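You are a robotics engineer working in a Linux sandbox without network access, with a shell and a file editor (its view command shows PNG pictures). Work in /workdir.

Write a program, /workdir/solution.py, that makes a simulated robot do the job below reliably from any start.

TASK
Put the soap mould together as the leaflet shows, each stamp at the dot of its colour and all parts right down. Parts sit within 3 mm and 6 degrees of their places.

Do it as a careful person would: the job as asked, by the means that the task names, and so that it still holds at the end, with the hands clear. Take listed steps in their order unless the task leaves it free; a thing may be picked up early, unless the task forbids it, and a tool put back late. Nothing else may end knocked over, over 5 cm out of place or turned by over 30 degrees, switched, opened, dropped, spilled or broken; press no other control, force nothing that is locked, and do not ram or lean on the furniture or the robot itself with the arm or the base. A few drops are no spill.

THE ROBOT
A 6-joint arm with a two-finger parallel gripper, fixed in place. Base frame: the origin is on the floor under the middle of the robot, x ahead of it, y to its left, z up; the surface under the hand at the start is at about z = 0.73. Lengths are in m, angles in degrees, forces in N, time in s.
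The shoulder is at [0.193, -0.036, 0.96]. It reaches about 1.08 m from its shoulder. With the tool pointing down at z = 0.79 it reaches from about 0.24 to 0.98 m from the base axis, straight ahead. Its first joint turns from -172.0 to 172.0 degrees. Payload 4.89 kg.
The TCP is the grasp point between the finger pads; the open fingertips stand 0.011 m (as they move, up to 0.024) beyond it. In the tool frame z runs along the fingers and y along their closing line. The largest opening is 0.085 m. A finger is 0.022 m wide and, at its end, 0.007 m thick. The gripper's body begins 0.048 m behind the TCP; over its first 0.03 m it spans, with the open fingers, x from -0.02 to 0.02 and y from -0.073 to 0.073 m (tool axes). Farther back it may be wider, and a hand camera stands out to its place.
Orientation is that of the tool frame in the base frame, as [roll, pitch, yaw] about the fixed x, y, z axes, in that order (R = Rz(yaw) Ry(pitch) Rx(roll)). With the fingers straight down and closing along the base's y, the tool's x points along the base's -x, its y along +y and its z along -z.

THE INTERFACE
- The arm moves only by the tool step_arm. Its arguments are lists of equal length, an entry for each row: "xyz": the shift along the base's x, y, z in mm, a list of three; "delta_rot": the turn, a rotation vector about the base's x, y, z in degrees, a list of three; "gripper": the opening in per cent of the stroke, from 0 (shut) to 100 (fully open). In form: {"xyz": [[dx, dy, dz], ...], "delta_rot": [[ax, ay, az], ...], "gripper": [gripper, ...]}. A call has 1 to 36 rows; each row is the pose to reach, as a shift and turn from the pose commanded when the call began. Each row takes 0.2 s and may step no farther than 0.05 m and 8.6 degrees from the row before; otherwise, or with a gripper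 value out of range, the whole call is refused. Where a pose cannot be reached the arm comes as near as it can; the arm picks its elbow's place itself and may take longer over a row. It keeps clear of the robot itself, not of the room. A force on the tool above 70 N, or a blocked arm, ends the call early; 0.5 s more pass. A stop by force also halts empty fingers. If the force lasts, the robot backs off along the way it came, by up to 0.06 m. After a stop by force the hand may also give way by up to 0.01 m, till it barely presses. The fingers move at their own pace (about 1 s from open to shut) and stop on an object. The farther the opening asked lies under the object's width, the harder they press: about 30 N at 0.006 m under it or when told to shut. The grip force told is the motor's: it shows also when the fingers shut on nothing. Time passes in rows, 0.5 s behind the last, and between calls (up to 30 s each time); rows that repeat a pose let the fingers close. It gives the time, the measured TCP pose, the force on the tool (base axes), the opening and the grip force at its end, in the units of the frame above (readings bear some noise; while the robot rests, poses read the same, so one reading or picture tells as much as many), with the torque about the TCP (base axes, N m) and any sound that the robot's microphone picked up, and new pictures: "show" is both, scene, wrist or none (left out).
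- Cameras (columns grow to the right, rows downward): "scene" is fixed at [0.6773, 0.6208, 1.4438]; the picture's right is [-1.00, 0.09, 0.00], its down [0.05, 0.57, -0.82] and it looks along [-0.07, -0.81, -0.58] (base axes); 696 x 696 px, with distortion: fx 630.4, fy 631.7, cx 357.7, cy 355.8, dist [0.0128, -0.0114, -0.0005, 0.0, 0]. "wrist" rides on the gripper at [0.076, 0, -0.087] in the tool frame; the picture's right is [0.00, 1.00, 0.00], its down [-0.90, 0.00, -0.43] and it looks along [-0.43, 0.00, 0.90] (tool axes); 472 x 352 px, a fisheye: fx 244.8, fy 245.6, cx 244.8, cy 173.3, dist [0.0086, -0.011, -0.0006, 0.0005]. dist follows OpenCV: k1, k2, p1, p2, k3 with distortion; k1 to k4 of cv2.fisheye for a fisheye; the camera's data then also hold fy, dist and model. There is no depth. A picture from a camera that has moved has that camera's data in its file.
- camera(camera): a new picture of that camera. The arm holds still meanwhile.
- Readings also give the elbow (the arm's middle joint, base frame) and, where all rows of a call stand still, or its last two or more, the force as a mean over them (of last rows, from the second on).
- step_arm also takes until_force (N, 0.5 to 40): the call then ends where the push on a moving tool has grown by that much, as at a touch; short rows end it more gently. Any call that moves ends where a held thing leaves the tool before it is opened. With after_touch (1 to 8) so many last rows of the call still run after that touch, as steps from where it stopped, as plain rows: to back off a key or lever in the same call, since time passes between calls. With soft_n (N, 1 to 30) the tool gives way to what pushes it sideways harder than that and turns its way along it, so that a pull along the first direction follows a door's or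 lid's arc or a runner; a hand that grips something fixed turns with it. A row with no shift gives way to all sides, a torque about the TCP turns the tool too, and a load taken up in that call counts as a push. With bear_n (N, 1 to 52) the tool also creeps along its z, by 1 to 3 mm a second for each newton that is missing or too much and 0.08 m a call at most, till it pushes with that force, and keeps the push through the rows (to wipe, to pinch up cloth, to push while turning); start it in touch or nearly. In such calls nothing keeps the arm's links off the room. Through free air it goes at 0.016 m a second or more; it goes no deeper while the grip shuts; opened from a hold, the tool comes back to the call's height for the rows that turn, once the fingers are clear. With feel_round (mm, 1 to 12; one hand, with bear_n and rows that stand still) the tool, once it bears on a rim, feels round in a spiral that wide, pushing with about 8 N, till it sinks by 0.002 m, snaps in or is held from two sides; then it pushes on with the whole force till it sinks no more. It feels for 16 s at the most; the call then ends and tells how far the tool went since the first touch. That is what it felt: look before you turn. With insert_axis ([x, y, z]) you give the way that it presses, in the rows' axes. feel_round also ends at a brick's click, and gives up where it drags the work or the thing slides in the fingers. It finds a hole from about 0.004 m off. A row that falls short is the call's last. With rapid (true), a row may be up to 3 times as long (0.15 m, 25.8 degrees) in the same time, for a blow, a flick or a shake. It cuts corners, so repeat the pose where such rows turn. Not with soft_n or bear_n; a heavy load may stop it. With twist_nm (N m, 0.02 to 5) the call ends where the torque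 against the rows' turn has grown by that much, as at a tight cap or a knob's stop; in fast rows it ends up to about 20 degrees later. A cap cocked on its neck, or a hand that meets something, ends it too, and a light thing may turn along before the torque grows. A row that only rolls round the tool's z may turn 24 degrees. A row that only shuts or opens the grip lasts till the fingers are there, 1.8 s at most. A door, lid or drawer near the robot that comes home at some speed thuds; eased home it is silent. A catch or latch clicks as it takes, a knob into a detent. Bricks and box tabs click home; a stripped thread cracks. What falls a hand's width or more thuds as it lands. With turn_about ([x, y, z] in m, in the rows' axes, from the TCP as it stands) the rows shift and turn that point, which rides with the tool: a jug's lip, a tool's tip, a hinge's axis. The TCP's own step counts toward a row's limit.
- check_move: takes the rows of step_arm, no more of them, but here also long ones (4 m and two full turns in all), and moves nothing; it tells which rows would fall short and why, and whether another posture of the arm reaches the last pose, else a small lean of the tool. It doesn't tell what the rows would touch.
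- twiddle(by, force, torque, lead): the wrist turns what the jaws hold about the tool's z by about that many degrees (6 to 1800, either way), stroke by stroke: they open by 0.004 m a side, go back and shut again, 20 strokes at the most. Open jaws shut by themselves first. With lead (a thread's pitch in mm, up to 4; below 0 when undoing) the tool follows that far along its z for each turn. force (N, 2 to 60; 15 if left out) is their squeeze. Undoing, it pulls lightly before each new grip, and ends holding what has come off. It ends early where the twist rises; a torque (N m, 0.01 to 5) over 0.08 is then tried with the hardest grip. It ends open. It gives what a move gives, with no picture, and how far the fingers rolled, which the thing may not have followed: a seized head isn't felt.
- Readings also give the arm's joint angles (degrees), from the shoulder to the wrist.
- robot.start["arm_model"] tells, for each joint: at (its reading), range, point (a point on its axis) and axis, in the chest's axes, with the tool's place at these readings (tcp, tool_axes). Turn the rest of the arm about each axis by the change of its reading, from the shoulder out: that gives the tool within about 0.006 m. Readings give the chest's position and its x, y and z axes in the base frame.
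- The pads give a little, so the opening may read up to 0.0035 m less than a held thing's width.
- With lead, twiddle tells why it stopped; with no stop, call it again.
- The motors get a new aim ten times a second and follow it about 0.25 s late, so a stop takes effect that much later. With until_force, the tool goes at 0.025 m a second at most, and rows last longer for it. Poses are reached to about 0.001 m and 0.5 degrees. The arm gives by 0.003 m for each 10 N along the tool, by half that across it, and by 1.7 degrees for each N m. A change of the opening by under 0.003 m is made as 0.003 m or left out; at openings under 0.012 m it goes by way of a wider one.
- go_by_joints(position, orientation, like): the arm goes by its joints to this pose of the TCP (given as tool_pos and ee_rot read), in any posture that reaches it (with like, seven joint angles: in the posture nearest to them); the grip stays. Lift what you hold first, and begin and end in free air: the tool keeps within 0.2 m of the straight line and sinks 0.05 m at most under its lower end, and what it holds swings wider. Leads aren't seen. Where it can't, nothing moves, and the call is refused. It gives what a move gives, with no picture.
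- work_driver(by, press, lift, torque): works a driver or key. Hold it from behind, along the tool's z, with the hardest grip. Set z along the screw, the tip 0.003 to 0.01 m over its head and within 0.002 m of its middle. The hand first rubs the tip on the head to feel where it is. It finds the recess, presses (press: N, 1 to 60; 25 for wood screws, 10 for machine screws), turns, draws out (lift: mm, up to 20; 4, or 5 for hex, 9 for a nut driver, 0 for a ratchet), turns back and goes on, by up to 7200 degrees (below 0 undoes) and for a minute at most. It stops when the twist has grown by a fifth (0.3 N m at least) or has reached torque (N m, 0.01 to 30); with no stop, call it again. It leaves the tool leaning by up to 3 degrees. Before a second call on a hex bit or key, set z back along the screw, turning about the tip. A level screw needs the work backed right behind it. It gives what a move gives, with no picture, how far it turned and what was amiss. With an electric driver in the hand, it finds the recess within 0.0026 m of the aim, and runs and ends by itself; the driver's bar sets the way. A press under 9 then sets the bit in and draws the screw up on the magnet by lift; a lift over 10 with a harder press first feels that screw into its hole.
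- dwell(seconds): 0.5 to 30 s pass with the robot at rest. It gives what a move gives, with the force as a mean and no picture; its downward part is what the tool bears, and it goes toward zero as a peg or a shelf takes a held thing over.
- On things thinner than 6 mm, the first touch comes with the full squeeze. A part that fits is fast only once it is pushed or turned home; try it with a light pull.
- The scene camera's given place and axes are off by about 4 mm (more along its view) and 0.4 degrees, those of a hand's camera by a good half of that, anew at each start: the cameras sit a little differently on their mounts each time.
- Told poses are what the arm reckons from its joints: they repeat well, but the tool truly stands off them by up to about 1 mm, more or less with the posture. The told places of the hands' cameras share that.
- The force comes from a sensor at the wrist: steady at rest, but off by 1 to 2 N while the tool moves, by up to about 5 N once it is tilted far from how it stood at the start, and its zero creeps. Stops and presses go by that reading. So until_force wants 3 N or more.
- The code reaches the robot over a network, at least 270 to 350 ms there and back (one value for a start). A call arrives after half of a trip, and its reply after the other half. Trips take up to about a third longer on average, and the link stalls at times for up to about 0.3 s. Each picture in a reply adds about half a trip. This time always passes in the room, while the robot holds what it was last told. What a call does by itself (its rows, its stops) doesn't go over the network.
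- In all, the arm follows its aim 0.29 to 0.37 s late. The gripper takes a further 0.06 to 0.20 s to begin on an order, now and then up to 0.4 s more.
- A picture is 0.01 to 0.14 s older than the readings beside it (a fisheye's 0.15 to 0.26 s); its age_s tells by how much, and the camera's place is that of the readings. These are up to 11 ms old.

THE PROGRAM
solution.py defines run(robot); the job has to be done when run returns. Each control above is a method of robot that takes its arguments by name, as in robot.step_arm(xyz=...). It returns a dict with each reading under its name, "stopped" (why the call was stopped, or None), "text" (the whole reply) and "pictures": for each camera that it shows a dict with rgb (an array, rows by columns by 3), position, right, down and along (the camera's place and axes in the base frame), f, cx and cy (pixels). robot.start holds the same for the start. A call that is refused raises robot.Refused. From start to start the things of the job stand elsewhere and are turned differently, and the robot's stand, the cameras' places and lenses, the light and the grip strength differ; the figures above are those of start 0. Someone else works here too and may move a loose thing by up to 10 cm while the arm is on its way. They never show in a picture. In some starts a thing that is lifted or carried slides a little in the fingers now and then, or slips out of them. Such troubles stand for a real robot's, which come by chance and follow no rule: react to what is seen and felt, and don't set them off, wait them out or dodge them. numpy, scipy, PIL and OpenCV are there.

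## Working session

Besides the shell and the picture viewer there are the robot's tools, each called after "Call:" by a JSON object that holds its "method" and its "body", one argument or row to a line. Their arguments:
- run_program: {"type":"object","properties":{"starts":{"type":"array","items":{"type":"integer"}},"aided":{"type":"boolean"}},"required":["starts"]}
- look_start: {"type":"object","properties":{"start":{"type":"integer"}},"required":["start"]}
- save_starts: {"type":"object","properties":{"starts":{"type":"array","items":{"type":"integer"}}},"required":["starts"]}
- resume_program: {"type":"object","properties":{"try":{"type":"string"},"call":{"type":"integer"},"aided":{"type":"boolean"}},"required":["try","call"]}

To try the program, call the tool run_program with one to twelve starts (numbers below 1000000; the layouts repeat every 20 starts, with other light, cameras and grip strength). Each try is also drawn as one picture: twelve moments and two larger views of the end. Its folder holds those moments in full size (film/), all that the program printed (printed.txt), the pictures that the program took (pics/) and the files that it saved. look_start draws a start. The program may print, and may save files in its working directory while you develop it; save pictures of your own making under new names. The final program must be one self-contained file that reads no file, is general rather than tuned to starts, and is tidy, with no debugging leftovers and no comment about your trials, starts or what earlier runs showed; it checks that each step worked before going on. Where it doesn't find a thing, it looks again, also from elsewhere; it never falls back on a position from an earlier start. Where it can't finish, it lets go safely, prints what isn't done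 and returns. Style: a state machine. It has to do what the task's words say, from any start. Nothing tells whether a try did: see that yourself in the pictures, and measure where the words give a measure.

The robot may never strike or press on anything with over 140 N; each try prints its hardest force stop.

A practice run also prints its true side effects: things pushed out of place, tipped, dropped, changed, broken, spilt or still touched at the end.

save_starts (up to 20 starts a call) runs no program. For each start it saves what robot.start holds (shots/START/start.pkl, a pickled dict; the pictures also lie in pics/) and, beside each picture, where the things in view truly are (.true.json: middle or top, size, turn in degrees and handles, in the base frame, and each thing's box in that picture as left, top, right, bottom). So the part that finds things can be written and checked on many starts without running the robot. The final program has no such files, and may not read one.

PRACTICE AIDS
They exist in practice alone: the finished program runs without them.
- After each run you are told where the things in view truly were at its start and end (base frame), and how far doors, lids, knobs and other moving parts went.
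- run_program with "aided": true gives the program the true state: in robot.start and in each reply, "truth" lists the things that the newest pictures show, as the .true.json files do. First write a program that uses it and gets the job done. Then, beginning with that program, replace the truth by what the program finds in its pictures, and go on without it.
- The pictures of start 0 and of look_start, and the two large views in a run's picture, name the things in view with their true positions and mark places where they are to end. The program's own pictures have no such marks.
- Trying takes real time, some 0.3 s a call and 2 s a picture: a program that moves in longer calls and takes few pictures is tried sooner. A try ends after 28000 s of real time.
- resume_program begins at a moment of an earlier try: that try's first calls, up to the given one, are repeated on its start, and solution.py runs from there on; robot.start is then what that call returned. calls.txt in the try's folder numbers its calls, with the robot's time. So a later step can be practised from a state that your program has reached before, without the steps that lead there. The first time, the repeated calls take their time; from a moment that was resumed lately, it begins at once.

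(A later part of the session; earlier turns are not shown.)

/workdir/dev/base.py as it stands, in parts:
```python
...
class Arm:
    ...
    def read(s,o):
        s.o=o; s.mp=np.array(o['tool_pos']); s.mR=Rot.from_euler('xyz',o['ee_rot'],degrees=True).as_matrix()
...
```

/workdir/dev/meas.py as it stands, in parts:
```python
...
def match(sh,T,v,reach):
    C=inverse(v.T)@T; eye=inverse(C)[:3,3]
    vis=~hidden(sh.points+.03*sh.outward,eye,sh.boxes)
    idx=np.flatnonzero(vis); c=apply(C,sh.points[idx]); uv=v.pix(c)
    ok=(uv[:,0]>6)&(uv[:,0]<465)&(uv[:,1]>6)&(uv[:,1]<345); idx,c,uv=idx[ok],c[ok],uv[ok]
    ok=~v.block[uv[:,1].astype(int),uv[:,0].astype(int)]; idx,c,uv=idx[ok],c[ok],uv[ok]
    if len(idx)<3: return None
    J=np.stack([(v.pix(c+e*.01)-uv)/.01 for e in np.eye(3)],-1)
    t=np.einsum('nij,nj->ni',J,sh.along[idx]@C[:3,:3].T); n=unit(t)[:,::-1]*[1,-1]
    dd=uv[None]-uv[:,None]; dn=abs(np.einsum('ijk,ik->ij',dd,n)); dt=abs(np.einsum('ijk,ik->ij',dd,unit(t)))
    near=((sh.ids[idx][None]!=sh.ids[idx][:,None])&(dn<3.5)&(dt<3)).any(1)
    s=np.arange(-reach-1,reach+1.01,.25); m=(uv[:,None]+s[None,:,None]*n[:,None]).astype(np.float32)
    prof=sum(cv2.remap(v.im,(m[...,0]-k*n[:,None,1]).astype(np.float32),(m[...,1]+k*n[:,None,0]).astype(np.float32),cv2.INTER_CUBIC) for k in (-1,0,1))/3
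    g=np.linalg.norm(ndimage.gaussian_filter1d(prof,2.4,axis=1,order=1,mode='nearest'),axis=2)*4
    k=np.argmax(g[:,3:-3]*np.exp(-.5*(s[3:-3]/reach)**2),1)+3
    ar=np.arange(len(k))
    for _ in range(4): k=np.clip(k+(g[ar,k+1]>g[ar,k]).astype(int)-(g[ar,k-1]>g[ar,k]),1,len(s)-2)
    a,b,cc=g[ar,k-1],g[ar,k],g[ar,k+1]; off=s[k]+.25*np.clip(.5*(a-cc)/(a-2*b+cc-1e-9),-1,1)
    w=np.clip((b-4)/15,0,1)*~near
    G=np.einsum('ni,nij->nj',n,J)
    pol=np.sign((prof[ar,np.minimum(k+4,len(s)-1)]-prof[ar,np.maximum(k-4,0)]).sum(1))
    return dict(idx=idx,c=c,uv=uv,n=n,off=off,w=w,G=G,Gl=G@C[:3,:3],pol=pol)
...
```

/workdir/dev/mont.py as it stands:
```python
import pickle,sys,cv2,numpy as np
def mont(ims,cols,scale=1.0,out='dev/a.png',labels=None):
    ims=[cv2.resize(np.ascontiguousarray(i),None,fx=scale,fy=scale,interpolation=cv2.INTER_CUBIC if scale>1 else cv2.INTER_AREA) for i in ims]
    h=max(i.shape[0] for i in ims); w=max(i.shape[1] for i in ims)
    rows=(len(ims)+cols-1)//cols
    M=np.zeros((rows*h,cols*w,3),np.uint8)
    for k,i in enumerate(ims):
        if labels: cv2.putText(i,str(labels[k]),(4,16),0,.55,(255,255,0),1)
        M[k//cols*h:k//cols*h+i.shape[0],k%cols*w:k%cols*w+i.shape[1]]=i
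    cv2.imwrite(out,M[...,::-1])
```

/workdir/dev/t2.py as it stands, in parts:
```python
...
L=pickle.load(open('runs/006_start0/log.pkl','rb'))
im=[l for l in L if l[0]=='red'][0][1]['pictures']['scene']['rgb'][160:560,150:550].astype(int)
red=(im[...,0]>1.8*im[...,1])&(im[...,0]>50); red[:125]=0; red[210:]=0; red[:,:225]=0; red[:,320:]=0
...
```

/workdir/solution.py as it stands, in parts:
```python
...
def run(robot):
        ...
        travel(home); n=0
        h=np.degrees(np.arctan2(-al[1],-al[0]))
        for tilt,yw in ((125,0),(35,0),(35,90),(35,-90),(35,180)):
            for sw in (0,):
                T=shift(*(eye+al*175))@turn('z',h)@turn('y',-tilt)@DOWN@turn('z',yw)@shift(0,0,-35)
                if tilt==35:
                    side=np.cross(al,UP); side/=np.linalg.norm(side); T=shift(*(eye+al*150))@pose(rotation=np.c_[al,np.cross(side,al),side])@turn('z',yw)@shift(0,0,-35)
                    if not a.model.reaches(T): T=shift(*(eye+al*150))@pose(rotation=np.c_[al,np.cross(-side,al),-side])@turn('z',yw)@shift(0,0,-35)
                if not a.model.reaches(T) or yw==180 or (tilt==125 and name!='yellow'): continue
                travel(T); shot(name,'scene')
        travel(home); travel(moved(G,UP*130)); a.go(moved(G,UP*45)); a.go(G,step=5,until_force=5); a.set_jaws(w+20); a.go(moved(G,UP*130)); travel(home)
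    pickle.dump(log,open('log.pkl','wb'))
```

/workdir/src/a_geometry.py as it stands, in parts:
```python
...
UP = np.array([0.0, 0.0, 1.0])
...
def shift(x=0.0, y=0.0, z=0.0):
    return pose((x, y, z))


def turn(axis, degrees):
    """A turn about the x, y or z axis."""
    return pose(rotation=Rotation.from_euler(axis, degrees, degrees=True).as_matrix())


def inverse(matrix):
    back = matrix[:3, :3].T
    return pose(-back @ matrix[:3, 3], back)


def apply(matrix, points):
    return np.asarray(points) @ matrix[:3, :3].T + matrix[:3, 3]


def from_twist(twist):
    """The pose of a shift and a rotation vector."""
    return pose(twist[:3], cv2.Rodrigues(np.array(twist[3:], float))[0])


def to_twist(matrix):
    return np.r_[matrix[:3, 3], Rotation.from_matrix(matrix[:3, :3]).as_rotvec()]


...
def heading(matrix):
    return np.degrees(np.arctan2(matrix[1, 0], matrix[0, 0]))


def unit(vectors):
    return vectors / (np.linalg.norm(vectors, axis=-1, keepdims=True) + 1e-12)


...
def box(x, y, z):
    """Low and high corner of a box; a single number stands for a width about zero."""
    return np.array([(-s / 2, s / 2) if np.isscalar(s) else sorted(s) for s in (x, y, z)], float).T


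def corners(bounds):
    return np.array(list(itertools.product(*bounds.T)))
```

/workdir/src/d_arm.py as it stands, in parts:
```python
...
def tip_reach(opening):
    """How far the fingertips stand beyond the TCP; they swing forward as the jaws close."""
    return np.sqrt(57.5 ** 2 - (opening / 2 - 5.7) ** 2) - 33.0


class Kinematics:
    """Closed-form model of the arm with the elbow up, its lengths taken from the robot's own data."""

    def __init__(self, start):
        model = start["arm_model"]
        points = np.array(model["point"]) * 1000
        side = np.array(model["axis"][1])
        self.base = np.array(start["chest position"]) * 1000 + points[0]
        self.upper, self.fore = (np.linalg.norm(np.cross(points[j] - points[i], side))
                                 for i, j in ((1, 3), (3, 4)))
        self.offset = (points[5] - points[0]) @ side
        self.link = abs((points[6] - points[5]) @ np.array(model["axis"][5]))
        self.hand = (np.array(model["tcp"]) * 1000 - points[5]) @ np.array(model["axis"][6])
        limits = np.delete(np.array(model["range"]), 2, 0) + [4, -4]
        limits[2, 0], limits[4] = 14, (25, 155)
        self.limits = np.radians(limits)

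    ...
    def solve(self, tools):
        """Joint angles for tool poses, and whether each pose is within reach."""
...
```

View /workdir/dev/a.png

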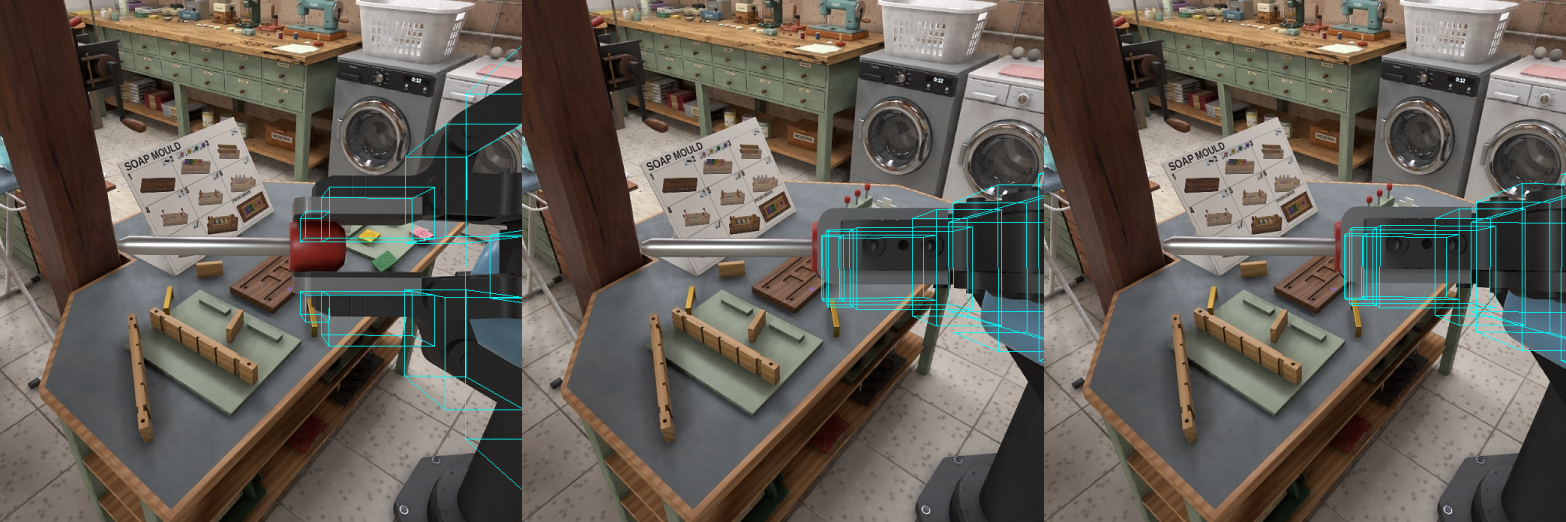

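```bash
cd /workdir && cat > src/b_shapes.py <<'E'


# ---------------------------------------------------------------- shapes

def grid(bounds, spacing):
    """Evenly spread points in a box, half a step in from its sides."""
    counts = np.maximum(np.round((bounds[1] - bounds[0]) / spacing), 1).astype(int)
    shares = np.stack(np.meshgrid(*[(np.arange(n) + 0.5) / n for n in counts], indexing="ij"), -1)
    return bounds[0] + shares.reshape(-1, 3) * (bounds[1] - bounds[0])


def screened(points, eye, boxes):
    """Which points have one of the boxes between them and the eye."""
    ray = eye - points
    ray[abs(ray) < 1e-9] = 1e-9
    low, high = ((boxes[None, :, end] - points[:, None]) / ray[:, None] for end in (0, 1))
    enter, leave = np.minimum(low, high).max(2), np.maximum(low, high).min(2)
    return ((leave > np.maximum(enter, 0)) & (enter < 1)).any(1)


def circle(x, y, z, radius, spacing):
    """Points on a level circle, and their outward directions."""
    angles = np.linspace(0, 2 * np.pi, max(12, int(2 * np.pi * radius / spacing)), endpoint=False)
    radial = np.c_[np.cos(angles), np.sin(angles), 0 * angles]
    return (x, y, z) + radius * radial, radial


class Shape:
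    """A solid of boxes less cuts, with rings drawn on level faces. It stands on its origin."""

    def __init__(self, solids, cuts=(), rings=(), spacing=2.5):
        self.solids = np.array(solids)
        self.bounds = np.array([self.solids[:, 0].min(0), self.solids[:, 1].max(0)])
        self.centre, self.size = self.bounds.mean(0), self.bounds[1] - self.bounds[0]
        every = np.array(list(solids) + list(cuts))
        ticks = [np.unique(np.clip(every[:, :, a], *self.bounds[:, a])) for a in range(3)]
        middles = np.stack(np.meshgrid(*[(t[1:] + t[:-1]) / 2 for t in ticks], indexing="ij"), -1)
        inside = np.array([np.all((middles > b[0]) & (middles < b[1]), -1) for b in every])
        cells = inside[:len(solids)].any(0) & ~inside[len(solids):].any(0)
        self.boxes = self._merge(cells, ticks)
        lines = list(self._lines(cells, ticks, spacing))
        for x, y, z, radius, side in rings:
            points, radial = circle(x, y, z, radius, spacing)
            lines.append((points, np.cross(UP, radial), side * UP, side * UP))
        self.lines = self._table(lines)
        self.skin = self._skin(2 * spacing)

    @staticmethod
    def _merge(cells, ticks):
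        left, boxes = cells.copy(), []
        while left.any():
            low = np.argwhere(left)[0]
            high = low + 1
            for axis in range(3):
                while high[axis] < left.shape[axis]:
                    high[axis] += 1
                    if not cells[tuple(map(slice, low, high))].all():
                        high[axis] -= 1
                        break
            left[tuple(map(slice, low, high))] = False
            boxes.append([[t[i] for t, i in zip(ticks, end)] for end in (low, high)])
        return np.array(boxes)

    @staticmethod
    def _lines(cells, ticks, spacing):
        """The convex edges: their points, direction and the normals of both faces."""
        axes = np.eye(3)
        for axis, a, b in ((0, 1, 2), (1, 2, 0), (2, 0, 1)):
            padded = np.pad(cells, 1).transpose(axis, a, b)
            for i, j in np.ndindex(len(ticks[a]), len(ticks[b])):
                around = padded[:, i:i + 2, j:j + 2]
                convex = around.sum((1, 2)) == 1
                for start, end in np.flatnonzero(np.diff(convex.astype(int))).reshape(-1, 2):
                    ends = np.zeros((2, 3))
                    ends[:, axis] = ticks[axis][[start, end]] + (1, -1)
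                    ends[:, a], ends[:, b] = ticks[a][i], ticks[b][j]
                    signs = 1 - 2 * np.argwhere(around[start + 1])[0]
                    if ends[1, axis] > ends[0, axis]:
                        yield grid(ends, spacing), axes[axis], signs[0] * axes[a], signs[1] * axes[b]

    @staticmethod
    def _table(lines):
        """Point, direction, first normal, second normal and line number of every edge sample."""
        return [np.concatenate(column) for column in zip(*(
            [*np.broadcast_arrays(*line), np.full(len(line[0]), number)]
            for number, line in enumerate(lines)))]

    def _skin(self, spacing):
        patches = []
        for solid, axis, end in itertools.product(self.solids, range(3), (0, 1)):
            face = solid.copy()
            face[:, axis] = solid[end, axis] + (end - 0.5) / 10
            if np.sort(face[1] - face[0])[1] > 3:
                patches.append(grid(face, spacing))
        return np.vstack(patches)

    def lines_from(self, eye):
        return self.lines

    def edges(self, eye):
        """The edge samples that the eye sees: point, direction, outward, on the outline, line number."""
        points, along, first, second, numbers = self.lines_from(eye)
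        facing = sum((np.sum(normal * (eye - points), 1) > 0) * 1 for normal in (first, second))
        outward = first + second
        seen = np.flatnonzero(facing > 0)
        seen = seen[~screened(points[seen] + 0.03 * outward[seen], eye, self.boxes)]
        return points[seen], along[seen], outward[seen], facing[seen] == 1, numbers[seen]


class Round(Shape):
    """A solid turned about its z axis, given as cylinders (radius, bottom, top)."""

    def __init__(self, cylinders, spacing=1.5):
        super().__init__([box(2 * r, 2 * r, (low, high)) for r, low, high in cylinders], spacing=spacing)
        self.cylinders, self.spacing = cylinders, spacing
        self.boxes = self.boxes * (0.7, 0.7, 1)
        self.skin = self.skin * (0.71, 0.71, 1)

    def lines_from(self, eye):
        toward = unit(eye * (1, 1, 0))
        side = np.cross(UP, toward)
        lines = []
        for radius, low, high in self.cylinders:
            for sign in (1, -1):
                points = grid(box(0, 0, (low, high)), self.spacing) + sign * radius * side
                lines.append((points, UP, sign * side + toward, sign * side - toward))
            for height, normal in ((low, -UP), (high, UP)):
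                points, radial = circle(0, 0, height, radius, self.spacing)
                lines.append((points, np.cross(UP, radial), radial, normal))
        return self._table(lines)


def with_lead(x, y, top, lead=1.5):
    """A block whose bottom edges are chamfered."""
    return [box(x, y, (2, top)), box(x - 2 * lead, y - 2 * lead, (0, 2))]


POCKETS = (-72, -24, 24, 72)
SLOTS = (0, -48, 48)
BED_TOP, GROOVE_FLOOR, GROOVE_Y, HOLE_X, END_X, DOT_Y = 22, 17, 36, 124, 100, -55

BED = Shape([box(300, 130, (0, BED_TOP))],
            [box((x - 15.5, x + 15.5), 41, (GROOVE_FLOOR, BED_TOP)) for x in POCKETS]
            + [box(277, (y - 8.5, y + 8.5), (GROOVE_FLOOR, BED_TOP)) for y in (-GROOVE_Y, GROOVE_Y)],
            [(x, DOT_Y, BED_TOP, 7, 1) for x in POCKETS]
            + [(x, y, GROOVE_FLOOR, 3.5, 1) for x in (-HOLE_X, HOLE_X) for y in (-GROOVE_Y, GROOVE_Y)],
            spacing=4)
STAMP = Shape([box(42, 54, (5, 13.5))] + with_lead(30, 40, 5), spacing=2)
LONG_WALL = Shape(with_lead(276, 16, 45),
                  [box((x - 2.5, x + 2.5), (3, 8), (0, 45)) for x in SLOTS]
                  + [box((x - 6.5, x + 6.5), y, (0, 45))
                     for x in (-END_X, END_X) for y in ((3, 8), (-8, -5.5))],
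                  [(x, 0, z, 3.5, side) for x in (-HOLE_X, HOLE_X) for z, side in ((0, -1), (45, 1))],
                  spacing=3)
SHORT_WALL = Shape(with_lead(12, 65, 40), spacing=2)
DIVIDER = Shape(with_lead(4, 65, 40, lead=1) + [box(4, 24, (40, 56))], spacing=2)
YOKE = Shape([box(12, 94, (22, 32)), box(12, (42, 47), (0, 22)), box(12, (-47, -42), (0, 22))], spacing=2)
PIN = Round([(2.8, 2, 53.5), (8.4, 53.5, 68.5), (5.8, 68.5, 71)])
STAMP_BOARD = Shape([box(228, 290, (0, 12)), box(174, (8, 92), (12, 24)), box(204, (118, 142), (12, 37))],
                    spacing=6)
WALL_BOARD = Shape([box(228, 290, (0, 12))]
                   + [box((76, 95), (y - 39, y + 39), (12, 22)) for y in (-72, 72)], spacing=6)
E
cat > dev/lib.py <<'E'
import sys,glob,pickle,time,os
sys.path.insert(0,'/workdir/dev')
for _f in sorted(glob.glob('/workdir/src/*.py')): exec(compile(open(_f).read(),_f,'exec'))
from mont import mont
np.set_printoptions(suppress=True,precision=2,linewidth=170)
E
python3 -c "
exec(open('dev/lib.py').read())
for n in 'BED STAMP LONG_WALL SHORT_WALL DIVIDER YOKE PIN STAMP_BOARD WALL_BOARD'.split():
    s=eval(n); t=time.time(); e=s.edges(np.array([50.,80,200])); print(n,len(s.boxes),len(s.lines[0]),len(s.skin),len(e[0]),e[3].sum(),round((time.time()-t)*1000,1))
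"
```

```text
BED 12 968 1540 820 428 1.6
STAMP 3 326 662 147 98 0.2
LONG_WALL 15 860 1146 482 279 1.2
SHORT_WALL 2 288 540 165 110 0.1
DIVIDER 3 288 440 167 111 0.2
YOKE 3 312 360 219 143 0.2
PIN 3 284 368 159 132 1.2
STAMP_BOARD 3 538 1380 301 267 0.2
WALL_BOARD 3 424 1078 241 211 0.2
```

```bash
cd /workdir && cat > src/c_sight.py <<'E'


# ---------------------------------------------------------------- seeing

@dataclass(eq=False)
class Thing:
    shape: Shape
    colour: str
    pose: np.ndarray

    @property
    def centre(self):
        return apply(self.pose, self.shape.centre)

    def at(self, place):
        return Thing(self.shape, self.colour, place)


def blend(picture, pixels, method=cv2.INTER_LINEAR):
    """The picture's values at a two-dimensional array of pixels."""
    return cv2.remap(picture, pixels.astype(np.float32), None, method, borderMode=cv2.BORDER_REPLICATE)


class View:
    """One picture of the hand camera."""

    def __init__(self, picture, tool, opening, camera):
        axes = Rotation.from_matrix(np.array([picture[k] for k in ("right", "down", "along")]).T)
        self.told = pose(np.array(picture["position"]) * 1000, axes.as_matrix())
        self.camera, self.rgb = camera, picture["rgb"]
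        self.focus = np.array([picture["f"], picture["fy"]])
        self.middle = np.array([picture["cx"], picture["cy"]])
        self.bend = np.r_[picture["dist"][3::-1], 1]
        usable = np.zeros(self.rgb.shape[:2], np.uint8)
        cv2.circle(usable, (self.rgb.shape[1] // 2, self.rgb.shape[0] // 2), int(1.06 * picture["f"]), 1, -1)
        for part in finger_boxes(opening):
            pixels = self.pixels(apply(inverse(self.pose) @ tool, corners(part)))
            cv2.fillConvexPoly(usable, cv2.convexHull(pixels.round().astype(np.int32)), 0)
        self.usable = cv2.erode(usable, np.ones((7, 7)), borderValue=0) > 0

    @property
    def pose(self):
        return self.told @ self.camera.mount

    def pixels(self, local):
        radius = np.hypot(local[..., 0], local[..., 1]) + 1e-9
        angle = np.arctan2(radius, local[..., 2])
        scale = angle * np.polyval(self.bend, angle ** 2) / radius
        return local[..., :2] * scale[..., None] * self.focus + self.middle

    def locate(self, points):
        """The pixel rows and columns of points, and whether the picture covers them."""
        local = apply(inverse(self.pose), points)
        pixels = self.pixels(local).round().astype(int)
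        rows, columns = (np.clip(pixels[..., 1 - a], 0, self.usable.shape[a] - 1) for a in (0, 1))
        return rows, columns, self.usable[rows, columns] & (local[..., 2] > 0)

    def shows(self, points, things):
        """Which points are in the picture and not behind one of the things."""
        seen = self.locate(points)[2]
        for thing in things:
            back = inverse(thing.pose)
            local, eye = apply(back, points), apply(back, self.pose[:3, 3])
            near = np.flatnonzero(seen & screened(local, eye, thing.shape.bounds[None]))
            seen[near] = ~screened(local[near], eye, thing.shape.boxes)
        return seen

    def colour_share(self, thing, others):
        """How much of the thing's visible surface has its colour, and how many samples tell so."""
        points = apply(thing.pose, thing.shape.skin)
        rows, columns, _ = self.locate(points[self.shows(points, [thing, *others])])
        chances = self.camera.chance(thing.colour, self.rgb[rows, columns])
        return np.sum(chances > 0.2) / max(len(rows), 1), len(rows)

    def match(self, thing, reach, others):
        """Looks for the thing's edges within reach pixels of where they should be.

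        Far searches go by the colour's border, near ones by contrast. Gives the edge points,
        how their pixels move with them, how far off the picture has them, and their weights.
        """
        to_camera = inverse(self.pose) @ thing.pose
        edges = thing.shape.edges(inverse(to_camera)[:3, 3])
        keep = self.shows(apply(thing.pose, edges[0] + 0.3 * edges[2]), others) & (edges[3] | (reach < 4))
        points, along, outward, outline, numbers = (column[keep] for column in edges)
        if not len(points):
            return np.zeros((0, 3)), np.zeros((0, 3)), np.zeros(0), np.zeros(0)
        local = apply(to_camera, points)
        pixels = self.pixels(local)
        slopes = np.stack([self.pixels(local + axis / 100) - pixels for axis in to_camera[:3, :3].T], -1) * 100
        tangent = unit(np.einsum("nij,nj->ni", slopes, along))
        normal = tangent[:, ::-1] * (1, -1)
        normal *= np.where(np.einsum("ni,nij,nj->n", normal, slopes, outward) < 0, -1, 1)[:, None]

        steps = np.arange(-reach - 2.5, reach + 2.6, 0.5)
        across = pixels[:, None] + steps[:, None] * normal[:, None]
        profile = np.mean([blend(self.rgb, across + k * tangent[:, None], cv2.INTER_CUBIC)
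                           for k in (-1, 0, 1)], 0)
        mine = self.camera.chance(thing.colour, profile)
        free = blend(self.usable.view(np.uint8), across, cv2.INTER_NEAREST)
        if reach >= 4:
            strength = np.maximum(-ndimage.gaussian_filter1d(mine, 2.5, 1, order=1, mode="nearest"), 0) * 7
            fitting = free
        else:
            contrast = np.linalg.norm(ndimage.gaussian_filter1d(profile, 1.2, 1, order=1, mode="nearest"), axis=2)
            strength = (contrast - 1.5) / 6
            inner, outer = np.roll(mine, 3, 1), np.roll(mine, -3, 1)
            fitting = free * (0.25 + np.where(outline[:, None], inner * (1 - 0.7 * outer), 1))
        before, here, after = strength[:, 4:-6], strength[:, 5:-5], strength[:, 6:-4]
        peaks = (here >= before) & (here > after) & (here > 0)
        merit = peaks * np.sqrt(abs(here)) * (fitting * np.exp(-0.5 * (steps / reach) ** 2))[:, 5:-5]
        best = np.arange(len(merit)), merit.argmax(1)
        curve = np.minimum(before[best] - 2 * here[best] + after[best], -1e-6)
        offsets = steps[5:-5][best[1]] + np.clip((before[best] - after[best]) / curve / 4, -0.5, 0.5)
        weights = np.clip(here[best], 0, 1) * (merit[best] > 0)

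        keep = ~crowded(pixels, normal, outline, numbers)
        pull = np.einsum("ni,nij->nj", normal, slopes) @ thing.pose[:3, :3].T
        return apply(thing.pose, points)[keep], pull[keep], offsets[keep], weights[keep]


def crowded(pixels, normals, outline, numbers):
    """Which edge samples lie too near another edge to be told from it; of two outlines the outer counts."""
    pairs = cKDTree(pixels).query_pairs(3.8, output_type="ndarray")
    one, other = np.vstack([pairs, pairs[:, ::-1]]).T
    covered = (outline[other] & (np.sum(normals[one] * normals[other], 1) > 0.7)
               & (np.sum(normals[one] * (pixels[other] - pixels[one]), 1) > 0.05))
    lost = (numbers[one] != numbers[other]) & (covered | ~outline[one])
    return np.isin(np.arange(len(pixels)), one[lost])


FREE = (20, 20, 20, 15, 15, 15)
LEVEL = (20, 20, 0.001, 0.001, 0.001, 15)
FAR_TO_NEAR = (12, 8, 6, 4, 3, 2, 1.5)
NEAR = (5, 3, 2, 1.5)


def leverage(frame, points, pull):
    """How the pixels of edge points move with a shift and turn about the frame's axes."""
    pull = pull @ frame[:3, :3]
    return np.c_[pull, np.cross(apply(inverse(frame), points), pull)]


def align(group, views, others=(), reaches=FAR_TO_NEAR, slack=FREE, frame=None, calibrate=False):
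    """Moves a group of things as one till their edges meet those in the views.

    The slack tells how far (mm, degrees) they may be off along and about the frame's axes.
    With calibrate, the camera's place on its mount is corrected as well.
    """
    frame = pose(group[0].centre, group[0].pose[:3, :3]) if frame is None else frame
    stiffness = np.r_[slack[:3], np.radians(slack[3:]), [3] * 3, [0.01] * 3][:12 if calibrate else 6] ** -2.0
    gone = np.zeros(len(stiffness))
    for reach in reaches:
        rows = []
        for view, thing in itertools.product(views, group):
            points, pull, offsets, weights = view.match(
                thing, reach, [t for t in (*group, *others) if t is not thing])
            mount = [-leverage(view.pose, points, pull)] if calibrate else []
            rows.append(np.column_stack([leverage(frame, points, pull), *mount, offsets, weights]))
        rows = np.vstack(rows)
        slopes, offsets, step = rows[:, :-2], rows[:, -2], np.zeros(len(gone))
        for tolerance in (1.0, 0.5, 0.3, 0.25, 0.25):
            weights = rows[:, -1] / (1 + ((offsets - slopes @ step) / (tolerance * reach)) ** 2)
            weights *= min(1, 3 / reach) ** 2
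            step = np.linalg.solve((slopes.T * weights) @ slopes + np.diag(stiffness),
                                   (slopes.T * weights) @ offsets - stiffness * gone)
        gone += step
        motion = frame @ from_twist(step[:6]) @ inverse(frame)
        frame = motion @ frame
        for thing in group:
            thing.pose = motion @ thing.pose
        if calibrate:
            views[0].camera.mount = views[0].camera.mount @ from_twist(step[6:])


def edge_share(thing, views, others):
    """The share of the thing's edges that the views bear out, and how many samples tell so."""
    offsets, weights = np.hstack([view.match(thing, 1.5, others)[2:] for view in views])
    return np.sum(np.minimum(3 * weights, 1) * np.exp(-(offsets / 0.9) ** 2)) / max(len(offsets), 1), len(offsets)
E
python3 - <<'E'
s=open('/workdir/src/d_arm.py').read()
s=s.replace('''class Kinematics:''','''def finger_boxes(opening):
    """Boxes round the fingers and their links, in the tool frame."""
    half, tip = opening / 2, tip_reach(opening)
    fingers = [box(width, (side * half, side * (half + thickness)), (tip - back, tip - front))
               for side in (1, -1)
               for width, thickness, front, back in ((22, 8, 0, 7), (22, 15, 7, 38), (36, 31, 38, 60))]
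    return np.array(fingers + [box(40, 2 * max(half + 31, 62), (-95, tip - 60)), box(76, 86, (-160, -68))])


class Kinematics:''',1)
open('/workdir/src/d_arm.py','w').write(s)
E
cat > dev/data.py <<'E'
exec(open('/workdir/dev/lib.py').read())
SH={'bed':(BED,'bed'),'stamp':(STAMP,None),'long':(LONG_WALL,'wood'),'short':(SHORT_WALL,'wood'),'yoke':(YOKE,'brass'),'divider':(DIVIDER,'white'),'pin':(PIN,'red')}
HT={'bed':22,'stamp':14,'long':45,'short':40,'yoke':32,'divider':56,'pin':71}
def kind_of(n): return [k for k in ('bed','stamp','long','short','yoke','divider','pin') if k in n and 'board' not in n][0]
def truth_things(truth):
    out=[]
    for t in truth:
        if 'board' in t['name']: continue
        k=kind_of(t['name']); sh,c=SH[k]
        th=Thing(sh,c or t['name'].split()[0],shift(*(np.array(t['centre'])*1000))@turn('z',t['yaw'])@shift(0,0,-HT[k]/2)); th.tilt=t['tilt']; th.kind=k; th.true=np.array(t['centre'])*1000
        out.append(th)
    return out
def draw(things,v,sc=2,im=None,col=(0,255,255)):
    if im is None: im=cv2.resize(v.rgb,None,fx=sc,fy=sc,interpolation=cv2.INTER_CUBIC)
    for t in things:
        e=t.shape.edges(apply(inverse(t.pose),v.pose[:3,3])); P=apply(t.pose,e[0]); P=P[v.shows(apply(t.pose,e[0]+.3*e[2]),[o for o in things if o is not t])]
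        for p in v.pixels(apply(inverse(v.pose),P)):
            q=np.round((p+.5)*sc-.5).astype(int); im[q[1],q[0]]=col
    return im
def load(s,cam):
    st,L=pickle.load(open(f'/workdir/runs/005_start{s}/log.pkl','rb'))
    V=[View(o['pictures']['wrist'],T,w,cam) for t,o,T,w in L]
    for v,l in zip(V,L): v.tag=l[0]; v.truth=l[1]['truth']
    return st,V
S5=(3,6,9,12,13,15,17,18)
E
cat > /tmp/x.py <<'E'
exec(open('/workdir/dev/data.py').read())
class Cam:
    mount=np.eye(4)
    def chance(s,c,rgb): return np.ones(rgb.shape[:-1])*.5
out={}
for s in S5:
    cam=Cam(); st,V=load(s,cam); cal=[v for v in V if v.tag=='cal']
    bed=[t for t in truth_things(cal[0].truth) if t.kind=='bed'][0]; t0=time.time()
    align([bed],cal,reaches=(3.9,)*10+(3,2,2,1.5,1.5),slack=LEVEL,calibrate=True)
    print(s,to_twist(cam.mount)*[1,1,1,57.3,57.3,57.3],bed.centre-bed.true,edge_share(bed,cal,[]),round(time.time()-t0,2))
    out[s]=cam.mount
pickle.dump(out,open('dev/mounts.pkl','wb'))
ims=[]
for v in (V[0],V[6],V[-1],V[-9]):
    im=draw([t for t in truth_things(v.truth) if t.tilt==0],v); m=cv2.resize(v.usable.astype('u1'),None,fx=2,fy=2,interpolation=0); im[m==0,2]=120; ims.append(im)
mont(ims,2,.85)
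E
python3 /tmp/x.py
```

```text
3 [ 2.88 -0.29  0.52 -0.3   0.19  0.13] [-0.53  0.03  0.  ] (np.float64(0.7974490442038332), 1911) 0.21
6 [ 1.07  2.58 -0.47 -0.   -0.03  0.05] [ 0.84  0.46 -0.  ] (np.float64(0.823134756447943), 2637) 0.26
9 [ 1.8   1.37 -1.38 -0.   -0.29  0.14] [-0.23 -0.15 -0.  ] (np.float64(0.799461494606481), 1914) 0.19
12 [ 1.21  1.22  2.27 -0.37  0.09 -0.09] [-1.21 -0.47  0.  ] (np.float64(0.7587018952330971), 1906) 0.2
13 [ 2.22  0.74  3.36 -0.24 -0.01 -0.4 ] [ 0.29 -0.11  0.  ] (np.float64(0.789141746391144), 1887) 0.19
15 [ 3.18  2.79 -1.19 -0.03 -0.05 -0.09] [ 0.36 -0.   -0.  ] (np.float64(0.8050821389276208), 1926) 0.2
17 [ 5.63  0.51 -3.66 -0.   -0.23  0.34] [ 0.12 -0.   -0.  ] (np.float64(0.8078410935892065), 1915) 0.2
18 [ 2.39  0.93 -3.18 -0.13 -0.11  0.1 ] [ 0.3   0.36 -0.  ] (np.float64(0.7225525939754881), 1922) 0.2
```

View /workdir/dev/a.png

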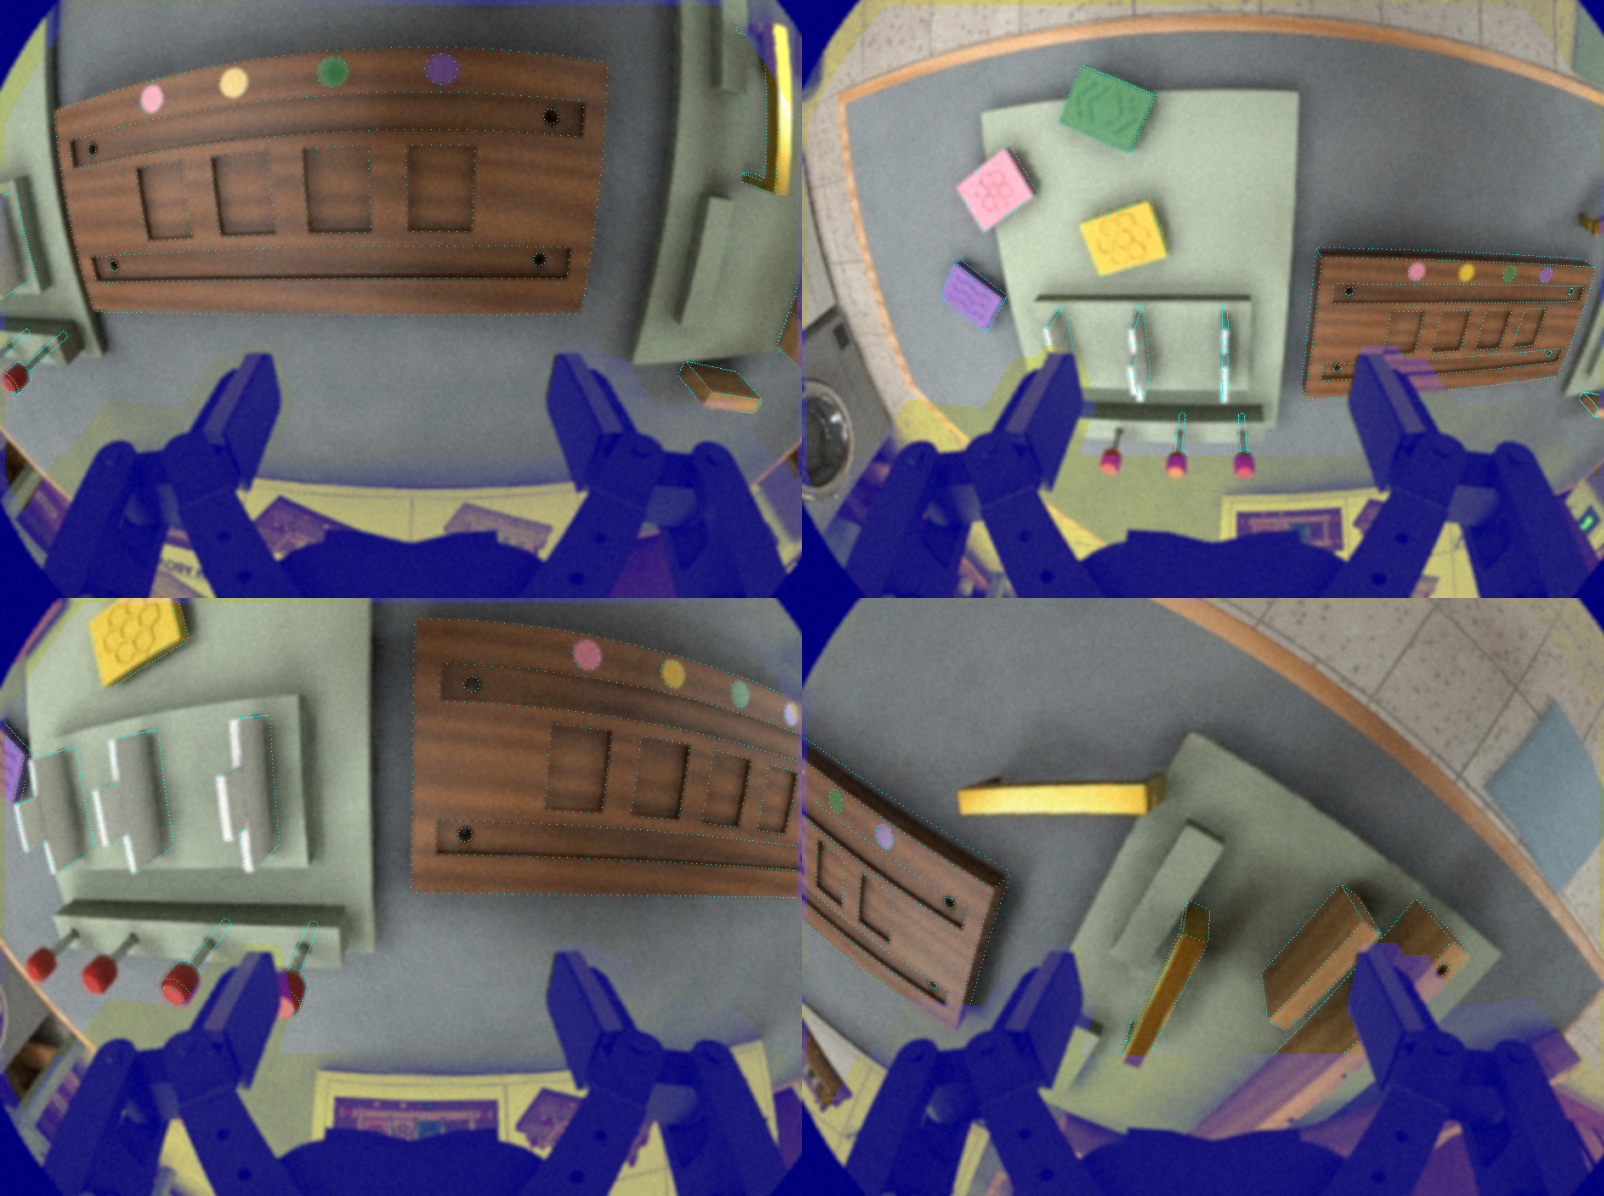

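```bash
cd /workdir
cat > dev/colours.py <<'E'
exec(open('/workdir/dev/data.py').read())
mounts=pickle.load(open('dev/mounts.pkl','rb'))
class Cam:
    mount=np.eye(4)
    def chance(s,c,rgb): return np.ones(rgb.shape[:-1])*.5
rng=np.random.default_rng(0); data={}
for s in S5:
    cam=Cam(); cam.mount=mounts[s]; st,V=load(s,cam)
    allt={}
    for v in V:
        for t in truth_things(v.truth): allt[(t.kind,tuple(t.true.round(-1)))]=t
    T=list(allt.values()); bed=[t for t in T if t.kind=='bed'][0]
    D={}
    div=[t for t in T if t.kind=='divider']; mid=np.mean([d.pose[:3,3] for d in div],0)
    sb=Thing(STAMP_BOARD,'board',shift(mid[0],mid[1],730)@turn('z',heading(div[0].pose))@shift(0,-50,0)); sb.tilt=0; sb.kind='board'
    T.append(sb)
    fat=[Thing(Shape([box(*[np.linalg.norm(t.shape.size)]*3)]),'x',shift(*t.true)) for t in T if t.tilt and t.kind!='long']
    for v in V:
        near=lambda P: np.linalg.norm(P-v.pose[:3,3],axis=1)<420
        for t in T:
            if t.tilt: continue
            sk=t.shape.skin; P=apply(t.pose,sk); oth=[o for o in T if not o.tilt]+fat
            ok=v.shows(P,oth)&near(P)
            if ok.sum()<5: continue
            # silhouette eroded
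            m=np.zeros(v.usable.shape,'u1')
            for b in t.shape.boxes:
                for g in np.array_split(np.linspace(b[0,0],b[1,0],9),1):
                    for x0,x1 in zip(g,g[1:]):
                        bb=b.copy(); bb[:,0]=x0,x1
                        cv2.fillConvexPoly(m,cv2.convexHull(v.pixels(apply(inverse(v.pose)@t.pose,corners(bb))).round().astype('i4')),1)
            m=cv2.erode(m,np.ones((5,5) if t.kind not in('board',) else (15,15)))
            r,c,_=v.locate(P[ok]); k=m[r,c]>0
            if t.kind=='pin': k&=sk[ok][:,2]>56
            if t.kind=='bed': k&=~((abs(sk[ok][:,1]+55)<10)&(abs(sk[ok][:,0])<82))
            px=v.rgb[r[k],c[k]]; D.setdefault(t.colour,[]).append(px[rng.permutation(len(px))[:150]])
        G=apply(bed.pose,grid(box((-140,140),(-170,130),0),8)); G=G[[min(np.linalg.norm(g-t.centre) for t in T if t.kind not in('bed',))>60 for g in G]]
        G=G[abs(apply(inverse(bed.pose),G)[:,1])>72]; ok=v.shows(G,T+fat)&near(G); r,c,_=v.locate(G[ok]); D.setdefault('table',[]).append(v.rgb[r,c][:150])
    data[s]={k:np.vstack(x) for k,x in D.items()}
    print(s,{k:(len(x),np.median(x,0).astype(int).tolist()) for k,x in data[s].items() if k in('table','board','bed','wood')})
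pickle.dump(data,open('dev/colours.pkl','wb'))
E
python3 dev/colours.py; python3 -c "import matplotlib; print(matplotlib.__version__)"
```

```text
3 {'bed': (2990, [134, 95, 70]), 'wood': (2837, [127, 92, 56]), 'board': (2384, [162, 167, 142]), 'table': (3223, [126, 128, 125])}
6 {'bed': (2718, [112, 84, 64]), 'wood': (2852, [106, 81, 50]), 'board': (2323, [136, 148, 127]), 'table': (2567, [104, 110, 111])}
9 {'bed': (3324, [154, 113, 85]), 'wood': (6477, [140, 104, 65]), 'board': (2253, [186, 196, 169]), 'table': (2955, [145, 150, 151])}
12 {'bed': (3552, [137, 98, 73]), 'wood': (3829, [125, 92, 57]), 'board': (2011, [168, 172, 147]), 'table': (3344, [128, 129, 127])}
13 {'bed': (3017, [139, 99, 76]), 'board': (2094, [175, 181, 155]), 'table': (3001, [135, 137, 136]), 'wood': (3044, [133, 99, 61])}
15 {'bed': (2968, [126, 93, 67]), 'wood': (3875, [128, 95, 55]), 'board': (2154, [153, 162, 133]), 'table': (2865, [118, 123, 118])}
17 {'bed': (3092, [127, 97, 79]), 'wood': (5133, [111, 87, 58]), 'board': (2156, [153, 166, 151]), 'table': (2911, [122, 131, 139])}
18 {'bed': (3222, [113, 84, 64]), 'wood': (4492, [96, 73, 45]), 'board': (2225, [138, 147, 127]), 'table': (2823, [112, 117, 118])}Traceback (most recent call last):
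  File "<string>", line 1, in <module>
    import matplotlib; print(matplotlib.__version__)
    ^^^^^^^^^^^^^^^^^
ModuleNotFoundError: No module named 'matplotlib'
```

```bash
cd /workdir && cat > /tmp/x.py <<'E'
import pickle,numpy as np,cv2
data=pickle.load(open('dev/colours.pkl','rb'))
col=dict(bed=(140,60,30),wood=(255,150,0),board=(120,200,120),table=(60,60,255),brass=(0,0,0),yellow=(230,230,0),green=(0,130,0),purple=(150,0,220),pink=(255,120,200),white=(0,220,220),red=(255,0,0))
im=np.full((800,1600,3),255,'u1'); pts=[]
for s,D in data.items():
    g=np.median(D['table'],0)
    for k,x in D.items():
        x=x[np.random.permutation(len(x))[:700]]; l=np.log((x+4.)/(g+4))
        for a in l: pts.append((k,a[0]-a[1],a[1]-a[2],a[1]))
np.random.shuffle(pts)
for k,a,b,c in pts:
    cv2.circle(im,(int(300+a*330),int(560-b*330)),1,col[k],-1); cv2.circle(im,(int(1330+c*230),int(560-b*330)),1,col[k],-1)
for v in np.arange(-1.5,2,.5):
    cv2.putText(im,str(v),(int(300+v*330),790),0,.4,(0,0,0)); cv2.putText(im,str(v),(5,int(560-v*330)),0,.4,(0,0,0)); cv2.putText(im,str(v),(int(1330+v*230),770),0,.4,(0,0,0))
cv2.imwrite('dev/a.png',cv2.resize(im,None,fx=.85,fy=.85,interpolation=3)[...,::-1])
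E
python3 /tmp/x.py
```

```text
(no output)
```

View /workdir/dev/a.png

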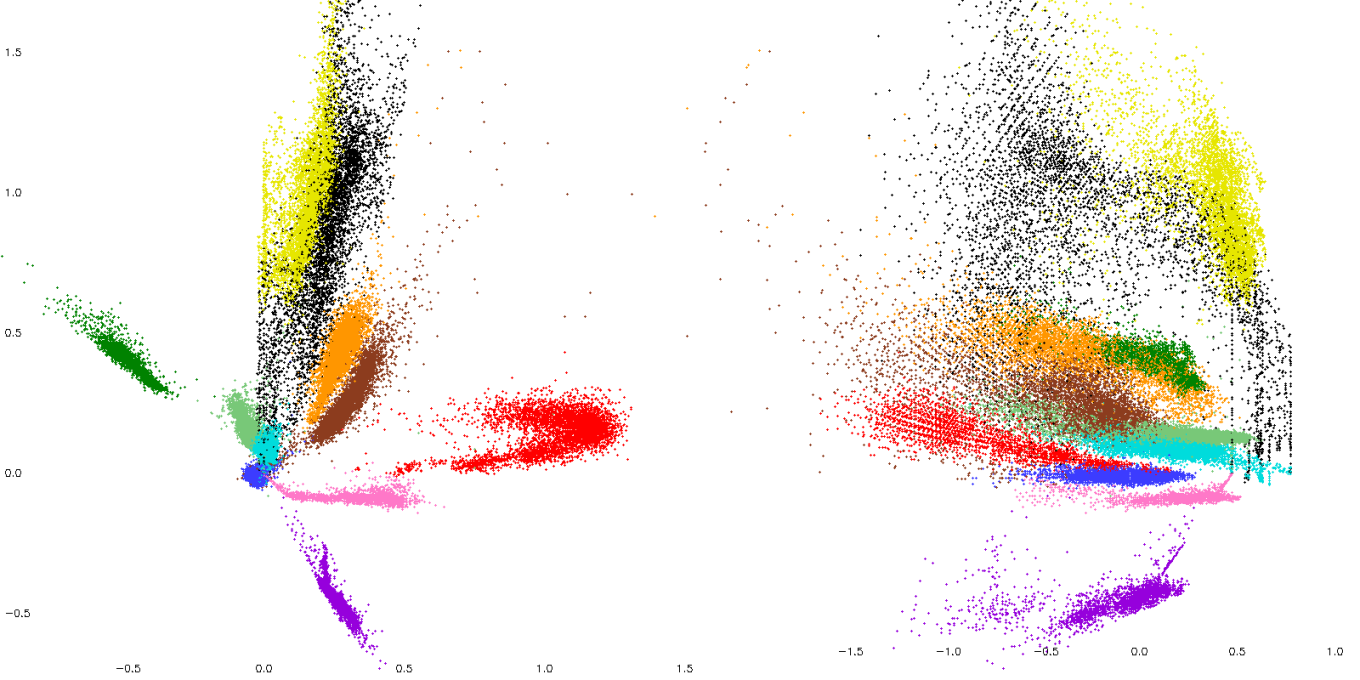

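```bash
cd /workdir && python3 - <<'E'
s=open('src/c_sight.py').read()
s=s.replace('''def blend(''','''# Tints against the grey table top, as log(red / green) and log(green / blue): each colour runs
# from its pale look under glare to its deep look in shade, with a spread to either side.
TINTS = {
    "table": ((-0.015, 0.0), (0.0, -0.005), 0.018),
    "white": ((0.02, 0.05), (0.025, 0.12), 0.022),
    "board": ((-0.045, 0.125), (-0.11, 0.27), 0.022),
    "bed": ((0.2, 0.14), (0.42, 0.41), 0.024),
    "wood": ((0.18, 0.23), (0.35, 0.58), 0.024),
    "yellow": ((0.06, 0.45), (0.42, 2.2), 0.1),
    "green": ((-0.3, 0.25), (-0.8, 0.65), 0.06),
    "purple": ((0.13, -0.22), (0.38, -0.62), 0.05),
    "pink": ((0.13, -0.08), (0.52, -0.09), 0.03),
    "red": ((0.55, 0.04), (1.3, 0.22), 0.07),
}


def tint(rgb, grey):
    return -np.diff(np.log((rgb + 4.0) / (grey + 4.0)))


class Camera:
    """What is learnt about the hand camera: its place on its mount and its colour cast."""

    def __init__(self):
        self.mount = np.eye(4)
        self.balance(np.full(3, 128.0), doubt=0.05)

    def balance(self, grey, doubt=0.0):
        """Tabulates the chance of each colour for every pixel value, given the table's grey."""
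        rgb = grid(box(*[(0, 256)] * 3), 4).astype(np.float32)
        tints, noise = tint(rgb, grey), np.hypot(1.3 / (rgb.min(1) + 4), doubt)
        odds = {}
        for colour, (pale, deep, spread) in TINTS.items():
            run = np.subtract(deep, pale)
            nearest = pale + np.clip((tints - pale) @ run / (run @ run), 0, 1)[:, None] * run
            width = np.hypot(spread, noise)
            odds[colour] = np.exp(-0.5 * np.sum((tints - nearest) ** 2, 1) / width ** 2) * 0.03 / width
        glaring = rgb[:, 1] > min(1.55 * grey[1], 235)
        odds["white"] += odds["table"] * glaring
        odds["table"] *= ~glaring
        total = sum(odds.values()) + np.where(rgb.max(1) < 0.25 * grey[1], 1, 0.003)
        self.grey = grey
        self.tables = {colour: np.float16(odd / total).reshape(64, 64, 64) for colour, odd in odds.items()}

    def chance(self, colour, rgb):
        return self.tables[colour][tuple(np.moveaxis(rgb.astype(np.uint8) >> 2, -1, 0))].astype(np.float32)


def blend(''',1)
open('src/c_sight.py','w').write(s)
s=open('dev/data.py').read().replace("'brass')","'yellow')")
s+='''
def setup(s):
    cam=Camera(); cam.mount=pickle.load(open('/workdir/dev/mounts.pkl','rb'))[s]
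    cam.balance(np.median(pickle.load(open('/workdir/dev/colours.pkl','rb'))[s]['table'],0)); return (cam,)+load(s,cam)
COL=dict(bed=(140,60,30),wood=(255,150,0),board=(120,200,120),table=(60,60,255),yellow=(255,255,0),green=(0,110,0),purple=(150,0,220),pink=(255,120,200),white=(255,255,255),red=(255,0,0))
def labels(v):
    rgb=cv2.GaussianBlur(v.rgb,(0,0),.8)
    return sum(v.camera.chance(c,rgb)[...,None]*np.array(k) for c,k in COL.items()).clip(0,255).astype('u1')
'''
open('dev/data.py','w').write(s)
E
cat > /tmp/x.py <<'E'
exec(open('/workdir/dev/data.py').read())
data=pickle.load(open('dev/colours.pkl','rb')); ims=[]; R={}
for s in S5:
    t=time.time(); cam,st,V=setup(s)
    for k,x in data[s].items(): R.setdefault(k,[]).append(cam.chance(k.replace('brass','yellow'),x).mean())
    if s in (6,9,17,12):
        sv=[v for v in V if v.tag=='survey']; ims+=[labels(v)[:260] for v in (sv[3],sv[7],V[-1])]
for k,x in R.items(): print(k,np.array(x))
mont(ims,3,1.05)
E
python3 /tmp/x.py
```

```text
bed [0.91 0.89 0.92 0.91 0.89 0.91 0.93 0.89]
wood [0.77 0.89 0.87 0.86 0.86 0.9  0.83 0.82]
brass [0.88 0.85 0.82 0.9  0.78 0.83 0.92 0.94]
red [0.99 0.98 0.98 0.99 0.98 0.98 0.99 0.98]
board [0.71 0.78 0.75 0.76 0.75 0.73 0.65 0.73]
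table [0.89 0.86 0.85 0.84 0.88 0.78 0.82 0.85]
purple [0.99 0.99 0.99 0.99]
yellow [0.99 0.99 0.98 0.99 0.99 0.99 0.99 0.99]
pink [0.95 0.72 0.93 0.95]
white [0.98 0.95 0.96 0.96 0.97 0.96 0.97 0.93]
green [0.99 0.99 0.99 0.99 0.99]
```

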